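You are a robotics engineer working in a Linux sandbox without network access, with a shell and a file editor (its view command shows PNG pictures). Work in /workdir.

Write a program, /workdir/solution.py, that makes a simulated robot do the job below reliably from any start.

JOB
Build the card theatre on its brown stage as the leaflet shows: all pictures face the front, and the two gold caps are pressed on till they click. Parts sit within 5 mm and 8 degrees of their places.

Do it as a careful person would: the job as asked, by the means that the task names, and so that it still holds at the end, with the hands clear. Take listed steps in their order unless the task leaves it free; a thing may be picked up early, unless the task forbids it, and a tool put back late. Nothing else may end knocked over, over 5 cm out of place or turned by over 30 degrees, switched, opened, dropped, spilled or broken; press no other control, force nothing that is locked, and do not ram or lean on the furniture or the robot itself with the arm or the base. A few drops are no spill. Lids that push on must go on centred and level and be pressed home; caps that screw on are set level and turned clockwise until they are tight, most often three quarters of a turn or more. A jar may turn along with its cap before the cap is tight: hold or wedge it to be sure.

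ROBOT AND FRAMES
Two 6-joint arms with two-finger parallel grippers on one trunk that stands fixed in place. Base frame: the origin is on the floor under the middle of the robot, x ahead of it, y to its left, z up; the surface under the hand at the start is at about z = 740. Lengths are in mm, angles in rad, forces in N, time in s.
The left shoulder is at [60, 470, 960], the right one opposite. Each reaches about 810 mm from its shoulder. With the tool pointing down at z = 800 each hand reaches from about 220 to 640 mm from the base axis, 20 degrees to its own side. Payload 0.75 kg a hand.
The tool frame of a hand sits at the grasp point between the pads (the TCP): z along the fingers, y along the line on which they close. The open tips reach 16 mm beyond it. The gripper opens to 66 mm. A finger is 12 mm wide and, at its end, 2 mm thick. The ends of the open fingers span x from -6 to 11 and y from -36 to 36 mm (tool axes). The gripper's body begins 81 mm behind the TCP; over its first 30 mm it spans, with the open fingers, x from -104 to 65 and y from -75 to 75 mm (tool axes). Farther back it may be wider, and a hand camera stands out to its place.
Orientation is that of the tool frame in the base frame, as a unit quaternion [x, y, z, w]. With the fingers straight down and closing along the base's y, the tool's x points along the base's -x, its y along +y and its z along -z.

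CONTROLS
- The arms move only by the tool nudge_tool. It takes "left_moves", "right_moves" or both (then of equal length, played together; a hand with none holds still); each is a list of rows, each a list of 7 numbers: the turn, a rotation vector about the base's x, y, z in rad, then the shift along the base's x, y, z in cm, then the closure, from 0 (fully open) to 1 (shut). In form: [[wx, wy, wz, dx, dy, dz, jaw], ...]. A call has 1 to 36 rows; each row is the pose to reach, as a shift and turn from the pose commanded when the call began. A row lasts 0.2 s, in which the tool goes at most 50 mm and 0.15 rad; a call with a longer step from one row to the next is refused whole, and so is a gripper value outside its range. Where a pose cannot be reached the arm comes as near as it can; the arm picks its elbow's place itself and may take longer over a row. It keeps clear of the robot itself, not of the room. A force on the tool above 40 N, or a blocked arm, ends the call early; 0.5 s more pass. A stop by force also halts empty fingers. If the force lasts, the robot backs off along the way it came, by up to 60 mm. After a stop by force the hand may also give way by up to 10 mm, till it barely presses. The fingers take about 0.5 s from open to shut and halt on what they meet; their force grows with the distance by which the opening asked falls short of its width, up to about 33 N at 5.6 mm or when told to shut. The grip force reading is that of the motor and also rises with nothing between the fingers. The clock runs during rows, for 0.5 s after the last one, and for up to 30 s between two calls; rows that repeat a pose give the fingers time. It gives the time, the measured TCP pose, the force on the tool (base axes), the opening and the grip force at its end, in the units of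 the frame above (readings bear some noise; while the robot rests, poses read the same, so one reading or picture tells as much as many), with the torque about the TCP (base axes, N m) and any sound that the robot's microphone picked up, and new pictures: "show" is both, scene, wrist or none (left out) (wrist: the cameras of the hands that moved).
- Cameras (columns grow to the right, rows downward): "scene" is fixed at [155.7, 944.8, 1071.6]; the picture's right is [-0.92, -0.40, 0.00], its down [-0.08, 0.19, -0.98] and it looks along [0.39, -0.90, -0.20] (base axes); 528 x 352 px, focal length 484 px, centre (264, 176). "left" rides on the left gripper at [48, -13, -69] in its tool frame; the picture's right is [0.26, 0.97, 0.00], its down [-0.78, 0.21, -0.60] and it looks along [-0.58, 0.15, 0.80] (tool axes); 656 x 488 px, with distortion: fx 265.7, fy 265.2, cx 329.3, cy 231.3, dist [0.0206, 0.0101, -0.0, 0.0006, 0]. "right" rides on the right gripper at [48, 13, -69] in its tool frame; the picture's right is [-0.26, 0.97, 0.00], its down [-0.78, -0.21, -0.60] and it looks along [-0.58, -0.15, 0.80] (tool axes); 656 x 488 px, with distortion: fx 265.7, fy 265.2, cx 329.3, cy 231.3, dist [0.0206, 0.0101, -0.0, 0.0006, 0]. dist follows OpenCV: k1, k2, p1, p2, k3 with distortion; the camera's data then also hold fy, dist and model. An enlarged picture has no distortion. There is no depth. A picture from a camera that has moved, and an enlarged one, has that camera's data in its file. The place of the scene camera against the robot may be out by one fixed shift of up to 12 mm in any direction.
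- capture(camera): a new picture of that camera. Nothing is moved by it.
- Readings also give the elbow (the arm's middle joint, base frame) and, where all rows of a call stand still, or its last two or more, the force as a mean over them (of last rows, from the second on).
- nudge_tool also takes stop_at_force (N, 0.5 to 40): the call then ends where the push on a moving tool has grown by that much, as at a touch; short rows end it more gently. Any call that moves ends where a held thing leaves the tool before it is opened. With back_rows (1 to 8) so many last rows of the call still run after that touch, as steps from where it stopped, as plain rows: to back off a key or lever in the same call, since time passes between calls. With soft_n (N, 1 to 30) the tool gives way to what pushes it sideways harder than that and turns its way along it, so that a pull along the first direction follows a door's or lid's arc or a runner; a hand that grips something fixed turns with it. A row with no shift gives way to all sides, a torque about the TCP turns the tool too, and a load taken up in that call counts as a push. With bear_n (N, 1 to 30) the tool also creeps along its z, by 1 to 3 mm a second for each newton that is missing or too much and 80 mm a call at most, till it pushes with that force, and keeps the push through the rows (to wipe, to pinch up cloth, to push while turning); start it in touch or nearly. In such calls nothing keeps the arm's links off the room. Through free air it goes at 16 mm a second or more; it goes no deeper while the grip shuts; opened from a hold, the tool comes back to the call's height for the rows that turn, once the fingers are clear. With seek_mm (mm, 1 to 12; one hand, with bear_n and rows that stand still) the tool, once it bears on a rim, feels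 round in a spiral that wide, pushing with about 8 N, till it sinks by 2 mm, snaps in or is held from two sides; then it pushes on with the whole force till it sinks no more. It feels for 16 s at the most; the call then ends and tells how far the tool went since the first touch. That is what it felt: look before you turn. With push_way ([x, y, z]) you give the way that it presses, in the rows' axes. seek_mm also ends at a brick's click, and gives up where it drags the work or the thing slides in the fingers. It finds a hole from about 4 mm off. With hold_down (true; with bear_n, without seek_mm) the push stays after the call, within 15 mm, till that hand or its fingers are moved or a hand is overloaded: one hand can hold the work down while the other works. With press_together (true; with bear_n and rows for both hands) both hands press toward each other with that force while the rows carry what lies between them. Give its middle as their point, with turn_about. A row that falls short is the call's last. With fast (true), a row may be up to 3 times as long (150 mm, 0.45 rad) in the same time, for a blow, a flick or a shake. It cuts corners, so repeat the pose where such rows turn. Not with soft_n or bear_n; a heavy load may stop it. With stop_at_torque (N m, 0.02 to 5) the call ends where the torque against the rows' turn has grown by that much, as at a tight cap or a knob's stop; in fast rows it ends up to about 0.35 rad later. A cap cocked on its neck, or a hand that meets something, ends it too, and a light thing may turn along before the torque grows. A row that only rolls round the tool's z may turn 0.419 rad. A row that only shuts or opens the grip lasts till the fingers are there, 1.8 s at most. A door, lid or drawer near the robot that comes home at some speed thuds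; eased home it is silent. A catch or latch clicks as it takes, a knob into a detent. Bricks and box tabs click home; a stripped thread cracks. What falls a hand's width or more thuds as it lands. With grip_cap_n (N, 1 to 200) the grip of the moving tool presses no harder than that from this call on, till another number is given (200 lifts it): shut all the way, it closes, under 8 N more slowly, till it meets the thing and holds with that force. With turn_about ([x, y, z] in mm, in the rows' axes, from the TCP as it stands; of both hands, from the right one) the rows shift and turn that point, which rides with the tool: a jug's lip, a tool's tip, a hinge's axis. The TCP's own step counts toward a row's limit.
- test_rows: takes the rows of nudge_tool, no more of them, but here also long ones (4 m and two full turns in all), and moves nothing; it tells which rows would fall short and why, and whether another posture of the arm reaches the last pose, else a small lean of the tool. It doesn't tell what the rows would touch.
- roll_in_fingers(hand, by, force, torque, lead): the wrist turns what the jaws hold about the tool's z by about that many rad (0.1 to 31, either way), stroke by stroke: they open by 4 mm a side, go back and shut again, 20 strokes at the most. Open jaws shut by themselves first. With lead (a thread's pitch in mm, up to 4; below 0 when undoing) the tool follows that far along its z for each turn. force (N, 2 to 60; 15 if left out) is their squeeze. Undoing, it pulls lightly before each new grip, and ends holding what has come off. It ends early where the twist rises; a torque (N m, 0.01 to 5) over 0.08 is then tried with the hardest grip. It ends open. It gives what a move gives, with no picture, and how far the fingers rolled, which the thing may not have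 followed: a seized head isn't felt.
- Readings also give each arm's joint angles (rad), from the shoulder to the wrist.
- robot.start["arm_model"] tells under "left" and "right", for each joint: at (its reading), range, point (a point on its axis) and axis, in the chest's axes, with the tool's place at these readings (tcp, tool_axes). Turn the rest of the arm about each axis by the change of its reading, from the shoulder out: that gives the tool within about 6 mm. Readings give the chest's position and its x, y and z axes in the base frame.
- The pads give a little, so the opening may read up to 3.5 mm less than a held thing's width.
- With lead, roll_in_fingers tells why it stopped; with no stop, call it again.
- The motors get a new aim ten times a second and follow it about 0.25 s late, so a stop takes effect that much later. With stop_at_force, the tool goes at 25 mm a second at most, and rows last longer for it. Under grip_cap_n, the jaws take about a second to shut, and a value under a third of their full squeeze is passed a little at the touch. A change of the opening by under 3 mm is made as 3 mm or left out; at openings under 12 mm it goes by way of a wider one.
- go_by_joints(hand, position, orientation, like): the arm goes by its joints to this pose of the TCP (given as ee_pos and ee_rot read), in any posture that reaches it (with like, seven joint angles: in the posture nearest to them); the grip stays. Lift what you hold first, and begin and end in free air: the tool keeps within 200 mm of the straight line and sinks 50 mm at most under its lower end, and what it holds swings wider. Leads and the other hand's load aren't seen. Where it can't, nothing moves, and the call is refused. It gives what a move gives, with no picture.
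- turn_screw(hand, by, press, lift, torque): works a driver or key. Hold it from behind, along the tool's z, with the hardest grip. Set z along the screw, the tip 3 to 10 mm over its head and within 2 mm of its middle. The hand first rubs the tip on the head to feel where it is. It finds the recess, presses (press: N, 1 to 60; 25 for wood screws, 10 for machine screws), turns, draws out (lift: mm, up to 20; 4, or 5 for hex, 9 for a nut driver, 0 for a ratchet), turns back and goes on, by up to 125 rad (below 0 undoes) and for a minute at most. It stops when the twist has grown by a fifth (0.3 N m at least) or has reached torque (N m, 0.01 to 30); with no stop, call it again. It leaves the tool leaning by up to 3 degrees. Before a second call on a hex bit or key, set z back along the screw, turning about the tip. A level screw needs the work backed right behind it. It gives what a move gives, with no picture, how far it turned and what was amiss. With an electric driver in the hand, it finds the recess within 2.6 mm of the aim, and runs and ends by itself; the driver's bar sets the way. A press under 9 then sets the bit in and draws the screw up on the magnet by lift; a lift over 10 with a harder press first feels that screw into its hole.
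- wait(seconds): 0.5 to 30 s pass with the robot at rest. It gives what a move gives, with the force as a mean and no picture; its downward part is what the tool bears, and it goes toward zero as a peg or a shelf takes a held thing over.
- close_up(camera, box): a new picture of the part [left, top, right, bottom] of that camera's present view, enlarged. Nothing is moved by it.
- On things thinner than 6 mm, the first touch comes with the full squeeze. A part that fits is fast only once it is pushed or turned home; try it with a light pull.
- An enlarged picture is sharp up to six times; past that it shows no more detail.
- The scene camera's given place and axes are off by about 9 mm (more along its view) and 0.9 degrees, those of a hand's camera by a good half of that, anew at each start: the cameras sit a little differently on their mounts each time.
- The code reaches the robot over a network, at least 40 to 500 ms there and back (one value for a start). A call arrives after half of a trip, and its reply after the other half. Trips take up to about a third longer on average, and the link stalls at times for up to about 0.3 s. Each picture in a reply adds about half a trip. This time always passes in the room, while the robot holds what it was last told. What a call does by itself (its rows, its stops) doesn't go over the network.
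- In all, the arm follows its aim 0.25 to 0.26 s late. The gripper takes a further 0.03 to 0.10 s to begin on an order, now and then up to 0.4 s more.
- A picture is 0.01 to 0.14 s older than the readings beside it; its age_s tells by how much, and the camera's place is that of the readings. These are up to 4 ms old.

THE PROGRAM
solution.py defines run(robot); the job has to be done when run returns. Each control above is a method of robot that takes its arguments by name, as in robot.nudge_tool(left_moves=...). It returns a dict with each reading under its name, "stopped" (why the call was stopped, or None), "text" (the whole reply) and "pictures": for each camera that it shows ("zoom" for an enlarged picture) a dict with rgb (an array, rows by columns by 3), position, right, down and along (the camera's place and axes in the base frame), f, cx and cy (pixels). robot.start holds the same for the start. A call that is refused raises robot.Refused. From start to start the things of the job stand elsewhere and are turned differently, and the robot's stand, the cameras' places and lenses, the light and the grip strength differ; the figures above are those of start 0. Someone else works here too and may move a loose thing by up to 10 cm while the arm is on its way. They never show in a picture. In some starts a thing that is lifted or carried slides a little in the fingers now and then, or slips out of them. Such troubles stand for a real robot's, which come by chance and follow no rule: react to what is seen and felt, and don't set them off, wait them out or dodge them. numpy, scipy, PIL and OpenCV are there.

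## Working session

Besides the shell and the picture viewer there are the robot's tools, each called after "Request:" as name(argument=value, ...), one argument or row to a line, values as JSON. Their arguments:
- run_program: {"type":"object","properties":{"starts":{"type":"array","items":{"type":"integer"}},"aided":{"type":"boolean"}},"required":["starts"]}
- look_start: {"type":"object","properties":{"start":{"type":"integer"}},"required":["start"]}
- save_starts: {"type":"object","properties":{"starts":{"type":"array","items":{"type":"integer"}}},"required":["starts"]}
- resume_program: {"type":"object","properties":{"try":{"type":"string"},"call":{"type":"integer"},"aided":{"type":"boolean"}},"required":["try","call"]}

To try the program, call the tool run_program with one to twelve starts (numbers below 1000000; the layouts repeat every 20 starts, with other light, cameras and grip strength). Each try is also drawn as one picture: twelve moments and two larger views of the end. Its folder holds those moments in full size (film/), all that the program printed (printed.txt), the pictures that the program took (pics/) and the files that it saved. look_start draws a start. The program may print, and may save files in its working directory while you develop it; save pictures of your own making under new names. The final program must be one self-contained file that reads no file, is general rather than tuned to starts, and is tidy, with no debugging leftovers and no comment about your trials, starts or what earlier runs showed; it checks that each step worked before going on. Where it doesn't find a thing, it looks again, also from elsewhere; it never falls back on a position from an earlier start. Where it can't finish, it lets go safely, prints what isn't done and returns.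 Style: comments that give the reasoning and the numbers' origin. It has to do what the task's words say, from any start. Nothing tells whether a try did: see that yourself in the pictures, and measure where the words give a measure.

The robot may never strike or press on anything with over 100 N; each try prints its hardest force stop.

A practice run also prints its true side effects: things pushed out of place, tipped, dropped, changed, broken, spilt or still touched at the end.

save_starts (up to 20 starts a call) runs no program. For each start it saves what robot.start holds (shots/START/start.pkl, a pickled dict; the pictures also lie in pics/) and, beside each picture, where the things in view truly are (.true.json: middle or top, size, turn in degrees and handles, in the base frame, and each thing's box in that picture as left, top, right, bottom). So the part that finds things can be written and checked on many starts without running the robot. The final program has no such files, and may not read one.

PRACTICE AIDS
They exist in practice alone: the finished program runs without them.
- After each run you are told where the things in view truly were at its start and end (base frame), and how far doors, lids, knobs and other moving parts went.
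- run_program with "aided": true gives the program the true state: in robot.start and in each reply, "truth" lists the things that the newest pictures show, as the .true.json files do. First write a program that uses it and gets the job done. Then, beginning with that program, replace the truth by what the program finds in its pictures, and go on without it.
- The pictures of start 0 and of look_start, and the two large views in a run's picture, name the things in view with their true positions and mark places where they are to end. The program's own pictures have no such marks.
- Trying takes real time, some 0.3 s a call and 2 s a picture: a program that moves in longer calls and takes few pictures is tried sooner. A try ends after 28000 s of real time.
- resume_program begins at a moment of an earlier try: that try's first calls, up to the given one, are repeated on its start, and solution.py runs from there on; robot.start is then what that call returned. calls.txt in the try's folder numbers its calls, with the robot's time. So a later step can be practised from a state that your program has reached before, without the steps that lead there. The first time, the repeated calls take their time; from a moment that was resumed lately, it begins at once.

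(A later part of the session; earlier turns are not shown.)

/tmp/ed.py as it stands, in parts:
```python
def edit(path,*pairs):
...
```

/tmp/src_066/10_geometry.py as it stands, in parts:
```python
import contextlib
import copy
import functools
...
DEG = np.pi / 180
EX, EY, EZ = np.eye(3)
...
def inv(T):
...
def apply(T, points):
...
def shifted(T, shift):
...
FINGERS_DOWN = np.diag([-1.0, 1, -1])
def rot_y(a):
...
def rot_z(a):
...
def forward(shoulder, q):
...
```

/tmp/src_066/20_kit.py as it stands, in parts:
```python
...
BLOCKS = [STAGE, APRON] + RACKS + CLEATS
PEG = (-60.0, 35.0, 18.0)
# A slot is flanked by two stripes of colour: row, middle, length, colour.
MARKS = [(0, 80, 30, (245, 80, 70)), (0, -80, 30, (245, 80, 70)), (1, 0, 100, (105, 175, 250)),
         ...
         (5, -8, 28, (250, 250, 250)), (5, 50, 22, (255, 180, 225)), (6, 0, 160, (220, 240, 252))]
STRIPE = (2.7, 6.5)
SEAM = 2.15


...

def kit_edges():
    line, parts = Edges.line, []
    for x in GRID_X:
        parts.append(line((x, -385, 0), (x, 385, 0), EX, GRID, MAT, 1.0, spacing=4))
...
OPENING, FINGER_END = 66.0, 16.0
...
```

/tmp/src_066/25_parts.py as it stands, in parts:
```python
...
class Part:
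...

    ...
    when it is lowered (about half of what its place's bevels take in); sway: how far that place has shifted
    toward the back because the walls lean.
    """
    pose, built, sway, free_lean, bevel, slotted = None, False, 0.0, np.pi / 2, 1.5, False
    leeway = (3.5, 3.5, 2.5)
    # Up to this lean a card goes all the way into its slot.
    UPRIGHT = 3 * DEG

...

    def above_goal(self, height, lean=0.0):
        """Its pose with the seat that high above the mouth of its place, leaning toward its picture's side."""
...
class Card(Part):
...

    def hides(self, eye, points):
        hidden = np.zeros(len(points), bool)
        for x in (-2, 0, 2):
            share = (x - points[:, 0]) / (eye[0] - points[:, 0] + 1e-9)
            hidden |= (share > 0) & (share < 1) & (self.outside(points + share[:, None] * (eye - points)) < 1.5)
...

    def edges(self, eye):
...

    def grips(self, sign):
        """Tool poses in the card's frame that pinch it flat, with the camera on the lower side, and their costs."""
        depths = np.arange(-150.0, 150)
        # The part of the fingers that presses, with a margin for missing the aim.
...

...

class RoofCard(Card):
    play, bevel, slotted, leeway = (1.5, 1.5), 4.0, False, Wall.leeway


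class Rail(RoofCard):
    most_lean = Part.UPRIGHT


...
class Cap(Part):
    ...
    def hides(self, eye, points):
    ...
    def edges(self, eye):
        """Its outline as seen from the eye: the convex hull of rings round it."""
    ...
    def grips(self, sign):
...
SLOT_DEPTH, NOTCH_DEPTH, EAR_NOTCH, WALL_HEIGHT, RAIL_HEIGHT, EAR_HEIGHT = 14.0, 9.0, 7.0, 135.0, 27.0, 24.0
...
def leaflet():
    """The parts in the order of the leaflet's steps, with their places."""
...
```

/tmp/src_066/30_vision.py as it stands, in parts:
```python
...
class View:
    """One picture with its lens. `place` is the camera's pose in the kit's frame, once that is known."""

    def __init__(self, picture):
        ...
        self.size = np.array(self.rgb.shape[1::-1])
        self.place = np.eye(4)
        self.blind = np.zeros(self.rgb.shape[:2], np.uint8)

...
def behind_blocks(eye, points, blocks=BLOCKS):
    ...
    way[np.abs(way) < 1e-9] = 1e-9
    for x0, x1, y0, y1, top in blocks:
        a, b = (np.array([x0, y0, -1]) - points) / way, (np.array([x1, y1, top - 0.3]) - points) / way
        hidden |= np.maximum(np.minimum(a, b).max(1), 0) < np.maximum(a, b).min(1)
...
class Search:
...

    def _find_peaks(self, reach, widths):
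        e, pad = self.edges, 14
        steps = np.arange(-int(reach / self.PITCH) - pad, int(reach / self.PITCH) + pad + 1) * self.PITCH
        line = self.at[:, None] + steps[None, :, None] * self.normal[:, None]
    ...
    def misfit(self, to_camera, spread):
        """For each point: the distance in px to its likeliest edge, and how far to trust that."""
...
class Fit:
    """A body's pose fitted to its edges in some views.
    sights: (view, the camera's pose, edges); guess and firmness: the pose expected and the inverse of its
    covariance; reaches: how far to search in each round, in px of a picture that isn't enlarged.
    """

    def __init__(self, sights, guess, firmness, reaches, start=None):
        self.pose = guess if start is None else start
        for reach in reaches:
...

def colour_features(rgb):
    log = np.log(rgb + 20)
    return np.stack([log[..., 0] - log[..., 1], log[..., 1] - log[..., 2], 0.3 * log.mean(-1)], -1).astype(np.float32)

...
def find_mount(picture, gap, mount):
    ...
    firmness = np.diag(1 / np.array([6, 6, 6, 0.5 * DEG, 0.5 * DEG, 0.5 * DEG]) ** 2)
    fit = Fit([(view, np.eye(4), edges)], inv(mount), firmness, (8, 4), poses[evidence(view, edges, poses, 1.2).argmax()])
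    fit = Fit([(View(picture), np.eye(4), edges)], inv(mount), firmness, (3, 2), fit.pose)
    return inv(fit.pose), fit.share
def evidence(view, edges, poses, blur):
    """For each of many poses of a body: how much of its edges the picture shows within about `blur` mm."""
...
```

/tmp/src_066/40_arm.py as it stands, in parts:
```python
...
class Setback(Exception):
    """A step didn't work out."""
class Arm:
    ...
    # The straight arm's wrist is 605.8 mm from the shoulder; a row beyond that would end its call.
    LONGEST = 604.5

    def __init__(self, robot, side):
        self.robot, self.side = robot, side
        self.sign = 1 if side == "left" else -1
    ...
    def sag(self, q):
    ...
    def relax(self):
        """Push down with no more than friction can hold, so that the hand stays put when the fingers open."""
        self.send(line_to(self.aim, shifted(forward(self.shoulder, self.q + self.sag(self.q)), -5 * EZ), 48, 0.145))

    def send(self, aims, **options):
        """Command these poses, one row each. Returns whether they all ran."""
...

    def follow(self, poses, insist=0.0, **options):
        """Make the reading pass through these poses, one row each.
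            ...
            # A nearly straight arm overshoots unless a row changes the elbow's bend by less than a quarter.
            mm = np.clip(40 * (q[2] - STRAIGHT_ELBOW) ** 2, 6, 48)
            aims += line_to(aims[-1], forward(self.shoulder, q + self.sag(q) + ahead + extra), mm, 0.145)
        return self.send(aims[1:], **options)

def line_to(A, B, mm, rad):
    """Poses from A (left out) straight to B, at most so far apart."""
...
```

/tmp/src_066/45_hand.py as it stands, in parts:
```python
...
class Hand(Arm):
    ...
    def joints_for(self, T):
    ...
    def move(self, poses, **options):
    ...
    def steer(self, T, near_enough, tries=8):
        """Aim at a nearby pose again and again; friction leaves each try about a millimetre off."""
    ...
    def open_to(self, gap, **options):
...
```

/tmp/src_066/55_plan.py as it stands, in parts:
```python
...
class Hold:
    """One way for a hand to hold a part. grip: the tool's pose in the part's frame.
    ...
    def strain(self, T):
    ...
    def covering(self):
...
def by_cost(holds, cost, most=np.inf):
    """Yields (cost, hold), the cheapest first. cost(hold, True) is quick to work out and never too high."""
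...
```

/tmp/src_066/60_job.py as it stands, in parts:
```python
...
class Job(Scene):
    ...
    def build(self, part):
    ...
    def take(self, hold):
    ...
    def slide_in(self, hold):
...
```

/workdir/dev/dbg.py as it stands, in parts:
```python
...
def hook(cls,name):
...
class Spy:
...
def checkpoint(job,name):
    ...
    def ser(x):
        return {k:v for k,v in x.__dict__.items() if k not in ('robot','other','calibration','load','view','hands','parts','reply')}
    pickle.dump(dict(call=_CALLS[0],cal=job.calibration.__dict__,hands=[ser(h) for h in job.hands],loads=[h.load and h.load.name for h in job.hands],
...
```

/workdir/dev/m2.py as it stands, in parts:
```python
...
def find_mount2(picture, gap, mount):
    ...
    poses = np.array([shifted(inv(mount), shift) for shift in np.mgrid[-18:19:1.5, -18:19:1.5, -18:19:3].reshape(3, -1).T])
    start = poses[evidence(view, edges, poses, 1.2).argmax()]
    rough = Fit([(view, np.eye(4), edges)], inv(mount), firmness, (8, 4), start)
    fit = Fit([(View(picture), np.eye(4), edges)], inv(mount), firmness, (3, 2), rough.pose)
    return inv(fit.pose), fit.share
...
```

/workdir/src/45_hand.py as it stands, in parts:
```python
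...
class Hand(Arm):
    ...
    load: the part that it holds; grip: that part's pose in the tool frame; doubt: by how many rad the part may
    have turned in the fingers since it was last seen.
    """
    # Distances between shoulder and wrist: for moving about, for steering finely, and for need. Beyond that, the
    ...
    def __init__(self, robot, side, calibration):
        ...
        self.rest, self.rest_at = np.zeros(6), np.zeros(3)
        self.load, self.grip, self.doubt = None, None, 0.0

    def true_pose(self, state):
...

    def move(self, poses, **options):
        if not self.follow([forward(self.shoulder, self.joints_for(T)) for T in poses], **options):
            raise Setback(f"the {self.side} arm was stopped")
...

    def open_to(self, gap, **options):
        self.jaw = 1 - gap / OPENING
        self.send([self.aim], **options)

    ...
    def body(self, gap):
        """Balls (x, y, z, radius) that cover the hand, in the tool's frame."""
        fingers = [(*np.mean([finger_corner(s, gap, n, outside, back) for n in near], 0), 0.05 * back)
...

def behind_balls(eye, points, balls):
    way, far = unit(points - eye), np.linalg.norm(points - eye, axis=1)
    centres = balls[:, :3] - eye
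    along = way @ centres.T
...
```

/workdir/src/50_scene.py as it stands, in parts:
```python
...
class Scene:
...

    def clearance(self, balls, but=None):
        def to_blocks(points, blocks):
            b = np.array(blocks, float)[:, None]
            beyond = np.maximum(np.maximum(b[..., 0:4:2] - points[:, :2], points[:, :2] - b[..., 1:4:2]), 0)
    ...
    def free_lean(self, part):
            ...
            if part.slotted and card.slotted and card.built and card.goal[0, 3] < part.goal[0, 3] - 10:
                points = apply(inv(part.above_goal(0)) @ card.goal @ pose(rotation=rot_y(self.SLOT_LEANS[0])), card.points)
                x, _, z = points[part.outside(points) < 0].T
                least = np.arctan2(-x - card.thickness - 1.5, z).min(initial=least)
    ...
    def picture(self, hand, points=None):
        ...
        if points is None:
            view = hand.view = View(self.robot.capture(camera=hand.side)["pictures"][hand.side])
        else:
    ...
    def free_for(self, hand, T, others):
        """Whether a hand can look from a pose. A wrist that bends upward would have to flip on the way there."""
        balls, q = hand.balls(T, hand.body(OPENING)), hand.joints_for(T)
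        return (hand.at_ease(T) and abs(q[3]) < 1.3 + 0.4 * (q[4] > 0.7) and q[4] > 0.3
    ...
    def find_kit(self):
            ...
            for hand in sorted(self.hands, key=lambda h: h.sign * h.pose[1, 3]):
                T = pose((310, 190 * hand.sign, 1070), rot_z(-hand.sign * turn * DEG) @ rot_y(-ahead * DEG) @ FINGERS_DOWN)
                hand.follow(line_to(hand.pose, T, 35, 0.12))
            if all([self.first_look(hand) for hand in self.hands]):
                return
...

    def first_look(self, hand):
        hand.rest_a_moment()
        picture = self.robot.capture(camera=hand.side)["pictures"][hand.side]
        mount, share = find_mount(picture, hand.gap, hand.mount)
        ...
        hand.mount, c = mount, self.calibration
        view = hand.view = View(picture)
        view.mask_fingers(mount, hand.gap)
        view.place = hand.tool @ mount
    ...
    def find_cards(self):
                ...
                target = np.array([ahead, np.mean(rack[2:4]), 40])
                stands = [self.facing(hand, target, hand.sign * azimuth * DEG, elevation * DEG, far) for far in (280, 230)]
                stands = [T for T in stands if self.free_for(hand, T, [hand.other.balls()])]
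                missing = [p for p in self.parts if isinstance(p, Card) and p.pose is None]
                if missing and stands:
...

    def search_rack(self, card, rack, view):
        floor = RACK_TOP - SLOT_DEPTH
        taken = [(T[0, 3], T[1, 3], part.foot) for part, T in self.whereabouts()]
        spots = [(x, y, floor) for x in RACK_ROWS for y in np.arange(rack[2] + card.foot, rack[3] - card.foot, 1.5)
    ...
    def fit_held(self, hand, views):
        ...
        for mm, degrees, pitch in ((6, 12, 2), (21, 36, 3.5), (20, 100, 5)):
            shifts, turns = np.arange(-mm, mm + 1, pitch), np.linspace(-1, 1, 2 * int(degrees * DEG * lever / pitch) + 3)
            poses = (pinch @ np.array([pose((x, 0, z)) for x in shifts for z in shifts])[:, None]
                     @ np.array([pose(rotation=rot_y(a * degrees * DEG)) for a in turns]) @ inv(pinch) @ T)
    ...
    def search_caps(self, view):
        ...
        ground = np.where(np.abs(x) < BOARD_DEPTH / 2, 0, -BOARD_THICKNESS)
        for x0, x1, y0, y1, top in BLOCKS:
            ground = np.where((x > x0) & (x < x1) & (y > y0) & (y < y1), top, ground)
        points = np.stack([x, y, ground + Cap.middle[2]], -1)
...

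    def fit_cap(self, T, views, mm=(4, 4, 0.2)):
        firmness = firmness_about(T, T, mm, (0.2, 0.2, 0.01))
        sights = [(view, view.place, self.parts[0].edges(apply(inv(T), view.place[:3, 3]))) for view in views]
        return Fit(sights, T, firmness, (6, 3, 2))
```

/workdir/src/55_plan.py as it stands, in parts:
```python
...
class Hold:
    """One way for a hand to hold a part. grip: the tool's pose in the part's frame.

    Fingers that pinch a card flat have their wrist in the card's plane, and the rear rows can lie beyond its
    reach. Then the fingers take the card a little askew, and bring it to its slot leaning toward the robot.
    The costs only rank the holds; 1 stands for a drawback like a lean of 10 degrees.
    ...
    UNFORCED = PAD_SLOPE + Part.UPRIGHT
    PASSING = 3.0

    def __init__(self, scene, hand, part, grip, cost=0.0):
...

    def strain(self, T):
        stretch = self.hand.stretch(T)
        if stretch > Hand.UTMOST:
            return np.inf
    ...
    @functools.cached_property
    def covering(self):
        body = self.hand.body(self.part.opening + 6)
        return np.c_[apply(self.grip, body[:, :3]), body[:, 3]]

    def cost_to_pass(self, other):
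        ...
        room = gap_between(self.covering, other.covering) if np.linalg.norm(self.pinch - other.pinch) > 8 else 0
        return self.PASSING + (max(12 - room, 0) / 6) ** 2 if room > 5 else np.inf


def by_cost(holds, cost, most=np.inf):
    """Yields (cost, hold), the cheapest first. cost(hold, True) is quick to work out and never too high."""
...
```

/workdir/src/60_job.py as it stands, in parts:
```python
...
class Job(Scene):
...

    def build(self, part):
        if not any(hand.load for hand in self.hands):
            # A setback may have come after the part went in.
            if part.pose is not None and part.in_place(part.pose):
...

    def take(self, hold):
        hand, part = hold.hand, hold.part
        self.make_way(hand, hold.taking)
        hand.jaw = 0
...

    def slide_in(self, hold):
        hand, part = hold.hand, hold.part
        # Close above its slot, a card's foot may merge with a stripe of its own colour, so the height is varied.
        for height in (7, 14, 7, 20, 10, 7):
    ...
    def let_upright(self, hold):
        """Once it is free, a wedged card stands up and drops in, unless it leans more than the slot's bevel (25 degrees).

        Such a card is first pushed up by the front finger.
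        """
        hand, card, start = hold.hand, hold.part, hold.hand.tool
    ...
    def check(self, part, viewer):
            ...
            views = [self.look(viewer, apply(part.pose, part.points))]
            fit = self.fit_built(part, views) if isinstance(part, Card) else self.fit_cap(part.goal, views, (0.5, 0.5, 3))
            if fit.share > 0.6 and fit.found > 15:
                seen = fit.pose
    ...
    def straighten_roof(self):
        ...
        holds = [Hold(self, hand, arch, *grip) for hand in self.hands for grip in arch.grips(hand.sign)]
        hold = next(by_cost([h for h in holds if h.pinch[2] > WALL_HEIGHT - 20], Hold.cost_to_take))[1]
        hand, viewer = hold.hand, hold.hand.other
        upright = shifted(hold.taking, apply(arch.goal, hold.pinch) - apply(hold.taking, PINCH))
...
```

```bash
cd /workdir && grep -n "grip_cap_n\|searches\|\.hit\|behind_blocks\|rotvec(" src/*.py dev/dbg.py | cut -c1-170; sed -n 1,86p dev/dbg.py | cut -c1-220; cat dev/build.sh
```

```text
src/10_geometry.py:29:def rotvec(matrix):
src/10_geometry.py:30:    return Rotation.from_matrix(matrix).as_rotvec()
src/10_geometry.py:56:    return np.r_[B[:3, 3] - A[:3, 3], rotvec(B[:3, :3] @ A[:3, :3].T)]
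src/30_vision.py:53:def behind_blocks(eye, points, blocks=BLOCKS):
src/30_vision.py:157:            searches = [(Search(view, edges, inv(camera) @ self.pose, reach * max(1, view.f[0] / 400)), camera)
src/30_vision.py:159:            searches = [(s, camera) for s, camera in searches if s.count]
src/30_vision.py:162:                for s, camera in searches:
src/30_vision.py:170:        self.searches, self.expected, self.found = searches, 0, 0
src/30_vision.py:171:        for s, camera in searches:
src/30_vision.py:174:            s.hit = (np.abs(gap) < 0.9 * px) & (weight > 0.1)
src/30_vision.py:176:            self.found += int(s.hit.sum())
src/50_scene.py:128:        hidden = behind_blocks(eye, points) | behind_balls(eye, points, hand.other.balls() if other is None else other)
src/60_job.py:421:                hand.open_to(min(max(hand.gap, Card.opening), OPENING), grip_cap_n=200)
dev/dbg.py:19:    for s,cam in fit.searches:
dev/dbg.py:23:        for p,h in zip(at,s.hit): cv2.circle(im,tuple((((np.clip(p,-99,2000)+.5)*sc-.5)*16).astype(int)),24,(255,255,0) if h else (255,0,255),-1,cv2.LINE_AA
dev/dbg.py:41:    if _LAST and (card.pose is not None or _LAST[-1].share>.55): f=_LAST[-1]; log('      rack',card.name,'FOUND' if card.pose is not None else 'no',f'{f.ev:

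# ---- dev hooks
import pickle, time, os, traceback, sys
np.set_printoptions(precision=1,suppress=True,linewidth=200)
_LAST=[]; _N=[0]; _T0=time.time(); _CALLS=[0]; _F=[None]; _NOW=[0]; _TRUTH=[None]
def log(*a):
    if _F[0] is None: _F[0]=open('log.txt','a')
    print(*a,file=_F[0],flush=True)
def hook(cls,name):
    def deco(f):
        orig=getattr(cls,name)
        setattr(cls,name,lambda self,*a,**k: f(orig,self,*a,**k))
    return deco
@hook(Fit,'__init__')
def _(o,self,*a,**k): o(self,*a,**k); _LAST.append(self); del _LAST[:-20]
def S6(s): return s*[1,1,1,1/DEG,1/DEG,1/DEG]
def overlay(fit,name):
    ims=[]
    for s,cam in fit.searches:
        view=s.view; sc=2
        im=cv2.resize(view.rgb[:,:,::-1].astype(np.uint8),None,fx=sc,fy=sc,interpolation=cv2.INTER_CUBIC)
        at=view.project(apply(inv(cam)@fit.pose,s.edges.point))
        for p,h in zip(at,s.hit): cv2.circle(im,tuple((((np.clip(p,-99,2000)+.5)*sc-.5)*16).astype(int)),24,(255,255,0) if h else (255,0,255),-1,cv2.LINE_AA,4)
        ims.append(cv2.resize(im,(984,732),interpolation=cv2.INTER_AREA))
    if ims:
        os.makedirs('ov',exist_ok=True); _N[0]+=1; cv2.imwrite(f'ov/{_N[0]:03d}_{name.replace(" ","_")}.jpg',np.hstack(ims)); return f'#{_N[0]}'
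@hook(Scene,'locate')
def _(o,self,hand,view,start=None):
    before=hand.tool; del _LAST[:]; ok=o(self,hand,view,start)
    if not _LAST: log('      loc',hand.side[0],'none'); return ok
    f=max(_LAST,key=lambda f:f.found*f.share)
    log('      loc',hand.side[0],'OK' if ok else 'FAIL',f'f{view.f[0]:.0f} n{len(_LAST)} {f.found} {f.share:.2f}',S6(step_between(before,hand.tool)),'' if ok and f.share>.7 or f.expected<60 else overlay(f,'loc'))
    return ok
_EV=[0]
@hook(Scene,'best_fit')
def _(o,self,*a):
    f=o(self,*a); f.ev=0; _LAST.append(f); return f
@hook(Scene,'search_rack')
def _(o,self,card,rack,view):
    del _LAST[:]; o(self,card,rack,view)
    if _LAST and (card.pose is not None or _LAST[-1].share>.55): f=_LAST[-1]; log('      rack',card.name,'FOUND' if card.pose is not None else 'no',f'{f.ev:.2f} {f.found} {f.share:.2f}',f.pose[:3,3],rotvec(f.pose[:3,:3])
def rd(h): r=h.reply; return f"c{_CALLS[0]} t{r['t']:.0f} gap {h.gap} F {r[h.side+'_wrist_force']}"
def fs(f): return f"{f.found} {f.share:.2f}"
@hook(Scene,'fit_held')
def _(o,self,hand,views):
    T=hand.tool@hand.grip; f=o(self,hand,views); pinch=hand.tool@pose(PINCH); part=hand.load
    rel=inv(pinch)@f.pose@inv(T)@pinch
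    log('   held',overlay(f,part.name),fs(f),'chg',S6(step_between(np.eye(4),rel)),'off',part.off_mouth(f.pose).ravel(),'rot',S6(step_between(part.goal,f.pose))[3:],rd(hand)); return f
@hook(Scene,'fit_standing')
def _(o,self,card,T,views):
    f=o(self,card,T,views); log('   stand',card.name,overlay(f,'stand'),fs(f),S6(step_between(T,f.pose))); return f
@hook(Scene,'fit_cap')
def _(o,self,T,views,*a):
    f=o(self,T,views,*a)
    if f.share>.5 or a: log('   cap',overlay(f,'cap'),fs(f),T[:3,3],S6(step_between(T,f.pose))[:3])
    return f
@hook(Scene,'fit_built')
def _(o,self,part,views):
    f=o(self,part,views); log('  BUILT',part.name,overlay(f,'end'),fs(f),S6(step_between(part.goal,f.pose)),f'c{_CALLS[0]}'); return f
@hook(Hand,'steer')
def _(o,self,T,near,tries=8):
    c=_CALLS[0]; ok=o(self,T,near,tries)
    log('     steer',self.side[0],ok,_CALLS[0]-c,self.load.off_mouth(self.tool@self.grip).ravel() if self.load else '',S6(step_between(T,self.tool)),f's{self.stretch(self.tool):.0f}',rd(self)); return ok
@hook(Hand,'open_to')
def _(o,self,gap,*a,**k):
    T=self.tool; r=o(self,gap,*a,**k); log('     jaw',self.side[0],gap,S6(step_between(T,self.tool)),rd(self)); return r
@hook(Scene,'track_stage')
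def _(o,self,view):
    o(self,view); log('      stage',[(f.found,round(f.share,2)) for f in _LAST[-2:]],np.round(S6(step_between(np.eye(4),_LAST[-1].pose))[[0,1,5]],2).tolist())
def desc(h): return f"{h.hand.side[0]} t{np.degrees(np.arccos(-h.grip[2,2])):.0f} ({h.pinch[1]:.0f},{h.pinch[2]:.0f}) a{h.askew/DEG:.0f} L{h.lean/DEG:.0f}"
_plan0=plan
def plan(sc,part,*a,**k):
    hs=_plan0(sc,part,*a,**k); log('==',part.name,' > '.join(map(desc,hs)),f'c{_CALLS[0]} t{_NOW[0]:.0f} real{time.time()-_T0:.0f}'); return hs
@hook(Setback,'__init__')
def _(o,self,*a): o(self,*a); log('SETBACK',*a,f'c{_CALLS[0]}',' < '.join(f.name for f in traceback.extract_stack()[::-1] if f.name not in ('_','<lambda>'))[:90])
class Spy:
    def __init__(self,robot): self._r=robot; self.start=robot.start; self.Refused=robot.Refused
    def __getattr__(self,name):
        def f(**k):
            r=getattr(self._r,name)(**k); _CALLS[0]+=1; _NOW[0]=r.get('t',_NOW[0])
            if r.get('truth'): _TRUTH[0]=r['truth']
            if name not in ('capture','close_up'):
                extra=[l for l in r['text'].split('\n') if l and not l.startswith(('t:','left_','right_','chest','left joints','right joints','stops so far','stopped in row'))]
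                if extra or r['stopped']: log('    !!',f'c{_CALLS[0]}',r['t'],r['stopped'],extra)
            return r
        return f
#!/bin/bash
# dev/build.sh [extra.py ...]: src modules + extra files -> solution.py
cd /workdir && cat src/*.py "$@" > solution.py && python3 -m py_compile solution.py && rm -rf __pycache__ && wc -l solution.py
```

```bash
cd /workdir && python3 - <<'EOF'
exec(open('/workdir/dev/ed.py').read())
edit('src/10_geometry.py',
("import contextlib\n",'''"""Builds the card theatre on its stage, in the order of the leaflet.

The slots forgive about a millimetre, while the arms' readings are out by several. So all work is done in the
kit's own frame: the hands' cameras find their poses from the kit's edges, and the parts from their printed
outlines. One hand carries a part, and the other one watches how it lies in the fingers and whether it went in.
Whatever doesn't work out raises a Setback; the robot then takes stock and tries that step in another way.
"""
import contextlib
'''),
('''def rotvec(matrix):
    return Rotation.from_matrix(matrix).as_rotvec()


''',''),
("rotvec(B[:3, :3] @ A[:3, :3].T)]","Rotation.from_matrix(B[:3, :3] @ A[:3, :3].T).as_rotvec()]"))
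edit('src/20_kit.py',
("PEG = (-60.0, 35.0, 18.0)\n","# The top of the left one of the two pegs for the caps.\nPEG = (-60.0, 35.0, 18.0)\n"),
("STRIPE = (2.7, 6.5)\nSEAM = 2.15\n","# From a row's middle to a stripe's two sides, and to the seams in the wood that run along the row.\nSTRIPE, SEAM = (2.7, 6.5), 2.15\n"),
("def kit_edges():\n",'def kit_edges():\n    """The mat\'s grid, the stripes and seams, and the brinks of the blocks."""\n'))
edit('src/25_parts.py',
('''    toward the back because the walls lean.
    """
    pose, built, sway, free_lean, bevel, slotted = None, False, 0.0, np.pi / 2, 1.5, False
    leeway = (3.5, 3.5, 2.5)
''','''    toward the back because the walls lean; bevel: the depth of its place's bevel; opening: the fingers' gap for
    taking it; most_lean, free_lean: how far it may lean when it is put in, and how far without touching others.
    """
    pose, built, sway, free_lean = None, False, 0.0, np.pi / 2
    bevel, slotted, leeway = 1.5, False, (3.5, 3.5, 2.5)
'''),
('''    def hides(self, eye, points):
        hidden = np.zeros(len(points), bool)
''','''    def hides(self, eye, points):
        """Which points lie behind it, with a margin of about 2 mm."""
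        hidden = np.zeros(len(points), bool)
'''),
('''    def grips(self, sign):
        for turn in np.arange(-45, 91, 15) * DEG:''','''    def grips(self, sign):
        """Tool poses that take it by its straight side, with the fingers' ends 5 mm above the ground."""
        for turn in np.arange(-45, 91, 15) * DEG:'''),
('''class RoofCard(Card):
''','''class RoofCard(Card):
    """A card that goes into the V-mouthed notches of others."""
'''),
('''class Rail(RoofCard):
''','''class Rail(RoofCard):
    """It runs from the front to the back, so a lean would lift one of its ends off its wall."""
'''))
edit('src/30_vision.py',
('''    """One picture with its lens. `place` is the camera's pose in the kit's frame, once that is known."""''',
 '''    """One picture with its lens. place: the camera's pose in the kit's frame; hand: the one that took it."""'''),
("        self.place = np.eye(4)\n","        self.place, self.hand = np.eye(4), None\n"),
("def behind_blocks(eye, points, blocks=BLOCKS):","def behind_blocks(eye, points):"),
("    for x0, x1, y0, y1, top in blocks:\n        a, b =","    for x0, x1, y0, y1, top in BLOCKS:\n        a, b ="),
('''    def _find_peaks(self, reach, widths):
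''','''    def _find_peaks(self, reach, widths):
        """Keep the three best steps or lines of the right colours across each point."""
'''),
('''of a picture that isn't enlarged.
    """
''','''of a picture that isn't enlarged.
    expected: the number of points in view; found: those of them that lie on an edge; share: the ratio of both.
    The share is about 0.7 to 1 at the right pose; chance edges bring it to under 0.5.
    """
'''),
("        self.searches, self.expected, self.found = searches, 0, 0\n","        self.expected, self.found = 0, 0\n"),
('''            s.hit = (np.abs(gap) < 0.9 * px) & (weight > 0.1)
''',''),
("self.found += int(s.hit.sum())","self.found += np.count_nonzero((np.abs(gap) < 0.9 * px) & (weight > 0.1))"),
('''    fit = Fit([(view, np.eye(4), edges)], inv(mount), firmness, (8, 4), poses[evidence(view, edges, poses, 1.2).argmax()])
''','''    start = poses[evidence(view, edges, poses, 1.2).argmax()]
    fit = Fit([(view, np.eye(4), edges)], inv(mount), firmness, (8, 4), start)
'''),
('''def colour_features(rgb):
''','''def colour_features(rgb):
    """In logarithms, a camera's brightness and colour cast are mere offsets."""
'''))
edit('src/40_arm.py',
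('''    def follow(self, poses, insist=0.0, **options):''','''    def follow(self, poses, insist=0.0):'''),
('''        return self.send(aims[1:], **options)''','''        return self.send(aims[1:])'''),
('''    LONGEST = 604.5
''','''    LONGEST = 604.5
    # A little less than the 50 mm and 0.15 rad that a row may take.
    ROW = (48, 0.145)
'''),
('''        self.send(line_to(self.aim, shifted(forward(self.shoulder, self.q + self.sag(self.q)), -5 * EZ), 48, 0.145))''',
 '''        self.send(line_to(self.aim, shifted(forward(self.shoulder, self.q + self.sag(self.q)), -5 * EZ), *self.ROW))'''),
('''** 2, 6, 48)''','''** 2, 6, self.ROW[0])'''),
('''ahead + extra), mm, 0.145)''','''ahead + extra), mm, self.ROW[1])'''))
edit('src/45_hand.py',
('''        self.load, self.grip, self.doubt = None, None, 0.0
''','''        self.load, self.grip, self.doubt, self.view = None, None, 0.0, View(picture)
'''),
('''    have turned in the fingers since it was last seen.
''','''    have turned in the fingers since it was last seen; mount: the camera's pose in the tool frame.
'''),
('''    def move(self, poses, **options):
        if not self.follow([forward(self.shoulder, self.joints_for(T)) for T in poses], **options):''',
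'''    def move(self, poses, insist=0.0):
        if not self.follow([forward(self.shoulder, self.joints_for(T)) for T in poses], insist):'''),
('''    def open_to(self, gap, **options):
        self.jaw = 1 - gap / OPENING
        self.send([self.aim], **options)''','''    def open_to(self, gap):
        self.jaw = 1 - gap / OPENING
        self.send([self.aim])'''),
('''        """Balls (x, y, z, radius) that cover the hand, in the tool's frame."""''',
 '''        """Balls (x, y, z, radius) in the tool's frame that cover the hand, as the other hand's camera shows it."""'''),
('''def behind_balls(eye, points, balls):
''','''def behind_balls(eye, points, balls):
    """Which points the balls hide from the eye, with a margin of 3 to 6 mm."""
'''))
edit('src/50_scene.py',
('''    def clearance(self, balls, but=None):
''','''    def clearance(self, balls, but=None):
        """The least distance from these balls to the kit, its surroundings and all parts but one."""
'''),
('''                points = apply(inv(part.above_goal(0)) @ card.goal @ pose(rotation=rot_y(self.SLOT_LEANS[0])), card.points)
''','''                given_way = card.goal @ pose(rotation=rot_y(self.SLOT_LEANS[0]))
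                points = apply(inv(part.above_goal(0)) @ given_way, card.points)
'''),
('''            view = hand.view = View(self.robot.capture(camera=hand.side)["pictures"][hand.side])''',
 '''            view = View(self.robot.capture(camera=hand.side)["pictures"][hand.side])'''),
('''        view = hand.view = View(picture)
''','''        view = View(picture)
'''),
('''                T = pose((310, 190 * hand.sign, 1070), rot_z(-hand.sign * turn * DEG) @ rot_y(-ahead * DEG) @ FINGERS_DOWN)
                hand.follow(line_to(hand.pose, T, 35, 0.12))
''','''                R = rot_z(-hand.sign * turn * DEG) @ rot_y(-ahead * DEG) @ FINGERS_DOWN
                hand.follow(line_to(hand.pose, pose((310, 190 * hand.sign, 1070), R), 35, 0.12))
'''),
('''    def first_look(self, hand):
''','''    def first_look(self, hand):
        """Find a camera's mount, and then the kit in its picture: by its colours first, and then by its edges."""
'''),
('''                stands = [self.facing(hand, target, hand.sign * azimuth * DEG, elevation * DEG, far) for far in (280, 230)]
''','''                stands = [self.facing(hand, target, hand.sign * azimuth * DEG, elevation * DEG, far)
                          for far in (280, 230)]
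'''),
('''    def search_rack(self, card, rack, view):
''','''    def search_rack(self, card, rack, view):
        """Try a card at every free spot of a rack's slots; a likely one has to be borne out by an enlarged picture."""
'''),
('''            shifts, turns = np.arange(-mm, mm + 1, pitch), np.linspace(-1, 1, 2 * int(degrees * DEG * lever / pitch) + 3)
''','''            shifts = np.arange(-mm, mm + 1, pitch)
            turns = np.linspace(-1, 1, 2 * int(degrees * DEG * lever / pitch) + 3)
'''),
('''    def fit_cap(self, T, views, mm=(4, 4, 0.2)):
''','''    def fit_cap(self, T, views, mm=(4, 4, 0.2)):
        """Fit a cap that is about so many mm off the pose T."""
'''))
edit('src/55_plan.py',
('''    """One way for a hand to hold a part. grip: the tool's pose in the part's frame.

''','''    """One way for a hand to hold a part.

    grip: the tool's pose in the part's frame; taking, placing: its poses for getting the part and for putting it in.
'''),
('''    PASSING = 3.0
''','''    # The cost of passing a card to the other hand.
    PASSING = 3.0
'''),
('''    def strain(self, T):
''','''    def strain(self, T):
        """A cost for a nearly straight arm, which is hard to steer."""
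'''),
('''    def covering(self):
''','''    def covering(self):
        """The hand's balls in the part's frame."""
'''),
('''        return self.PASSING + (max(12 - room, 0) / 6) ** 2 if room > 5 else np.inf


''','''        return self.PASSING + (max(12 - room, 0) / 6) ** 2 if room > 5 else np.inf


'''))
edit('src/60_job.py',
('''        """Once it is free, a wedged card stands up and drops in, unless it leans more than the slot's bevel (25 degrees).

        Such a card is first pushed up by the front finger.
''','''        """Once it is free, a wedged card stands up and drops in.

        One that leans more than the slot's bevel (25 degrees) would fall over, so the front finger first pushes it up.
'''),
('''            fit = self.fit_built(part, views) if isinstance(part, Card) else self.fit_cap(part.goal, views, (0.5, 0.5, 3))
''','''            fit = (self.fit_built(part, views) if isinstance(part, Card)
                   else self.fit_cap(part.goal, views, (0.5, 0.5, 3)))
'''),
('''OPENING), grip_cap_n=200)''','''OPENING))'''),
('''        hold = next(by_cost([h for h in holds if h.pinch[2] > WALL_HEIGHT - 20], Hold.cost_to_take))[1]
''','''        _, hold = next(by_cost([h for h in holds if h.pinch[2] > WALL_HEIGHT - 20], Hold.cost_to_take), (0, None))
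        if not hold:
            raise Setback("no hand gets at the arch's top")
'''),
('''    def take(self, hold):
''','''    def take(self, hold):
        """Look at a part from close by, since someone may have moved it, then grasp and lift it."""
'''),
('''    def slide_in(self, hold):
''','''    def slide_in(self, hold):
        """Lower a card until the other hand sees both of its ends in their place, and only then let go."""
'''),
('''    def build(self, part):
''','''    def build(self, part):
        """Bring a part to its place, from wherever it is now."""
'''))
edit('dev/dbg.py',
("""def _(o,self,*a,**k): o(self,*a,**k); _LAST.append(self); del _LAST[:-20]
""","""def _(o,self,sights,*a,**k):
    del _SE[:]; o(self,sights,*a,**k); _LAST.append(self); del _LAST[:-20]
    self.searches=[(s,c) for s,(_,c,_) in zip(_SE[-len(sights):],sights) if s.count]
_SE=[]
@hook(Search,'__init__')
def _(o,self,*a): o(self,*a); _SE.append(self)
def rotvec(m): return Rotation.from_matrix(m).as_rotvec()
"""),
("        view=s.view; sc=2\n","        view=s.view; sc=2; px=max(1,view.f[0]/500); gap,w=s.misfit(inv(cam)@fit.pose,px); s.hit=(abs(gap)<.9*px)&(w>.1)\n"))
EOF
dev/build.sh; awk 'length>120 {print FILENAME": "FNR": "length}' src/*.py; grep -n "hand.view\|\.view\b" src/5*.py src/6*.py src/4*.py; python3 - <<'EOF'
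import ast,re,collections
src=open('/workdir/solution.py').read()
t=ast.parse(src)
names=collections.Counter(re.findall(r'[A-Za-z_][A-Za-z_0-9]*',src))
for n in ast.walk(t):
    if isinstance(n,(ast.FunctionDef,ast.ClassDef)) and names[n.name]<2: print('unused def',n.name)
    if isinstance(n,ast.Name) and isinstance(n.ctx,ast.Store) and names[n.id]<2: print('unused name',n.id,n.lineno)
    if isinstance(n,ast.Attribute) and isinstance(n.ctx,ast.Store) and names[n.attr]<2: print('unused attr',n.attr,n.lineno)
    if isinstance(n,ast.FunctionDef):
        loads={x.id for x in ast.walk(n) if isinstance(x,ast.Name) and isinstance(x.ctx,ast.Load)}
        for x in ast.walk(n):
            if isinstance(x,ast.Name) and isinstance(x.ctx,ast.Store) and x.id not in loads and x.id!='_': print('local',n.name,x.id)
        for a in n.args.args:
            if a.arg not in loads and a.arg!='self': print('arg',n.name,a.arg)
EOF
```

```text
2201 solution.py
src/50_scene.py:140:            at, size = hand.view.project(apply(inv(hand.tool @ hand.mount), points)), hand.view.size
src/45_hand.py:43:        self.load, self.grip, self.doubt, self.view = None, None, 0.0, View(picture)
```

```bash
cd /workdir && sed -i 's/hand\.view\./hand.lens./g' src/50_scene.py && sed -i 's/self.doubt, self.view = /self.doubt, self.lens = /' src/45_hand.py && sed -i "s/h\.view/h.lens/g; s/'load','view','hands'/'load','lens','hands'/" dev/dbg.py && grep -n "\.view\b" dev/fake.py dev/off.py dev/e2*.py dev/trace.py; dev/build.sh && python3 dev/p3.py '[(550,85)]' 'range(13,17)' && dev/build.sh dev/dbg.py dev/trace.py dev/e20.py && cp -r src /tmp/src_067
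```

```text
2201 solution.py
(550, 85) rig:rt56(-3,23)d5 lef:lt16(-4,20)d8 pur:lt40(4,24)d14L3 cre:rt48(-4,23)d16>lt40(14,17)d20
2366 solution.py
```

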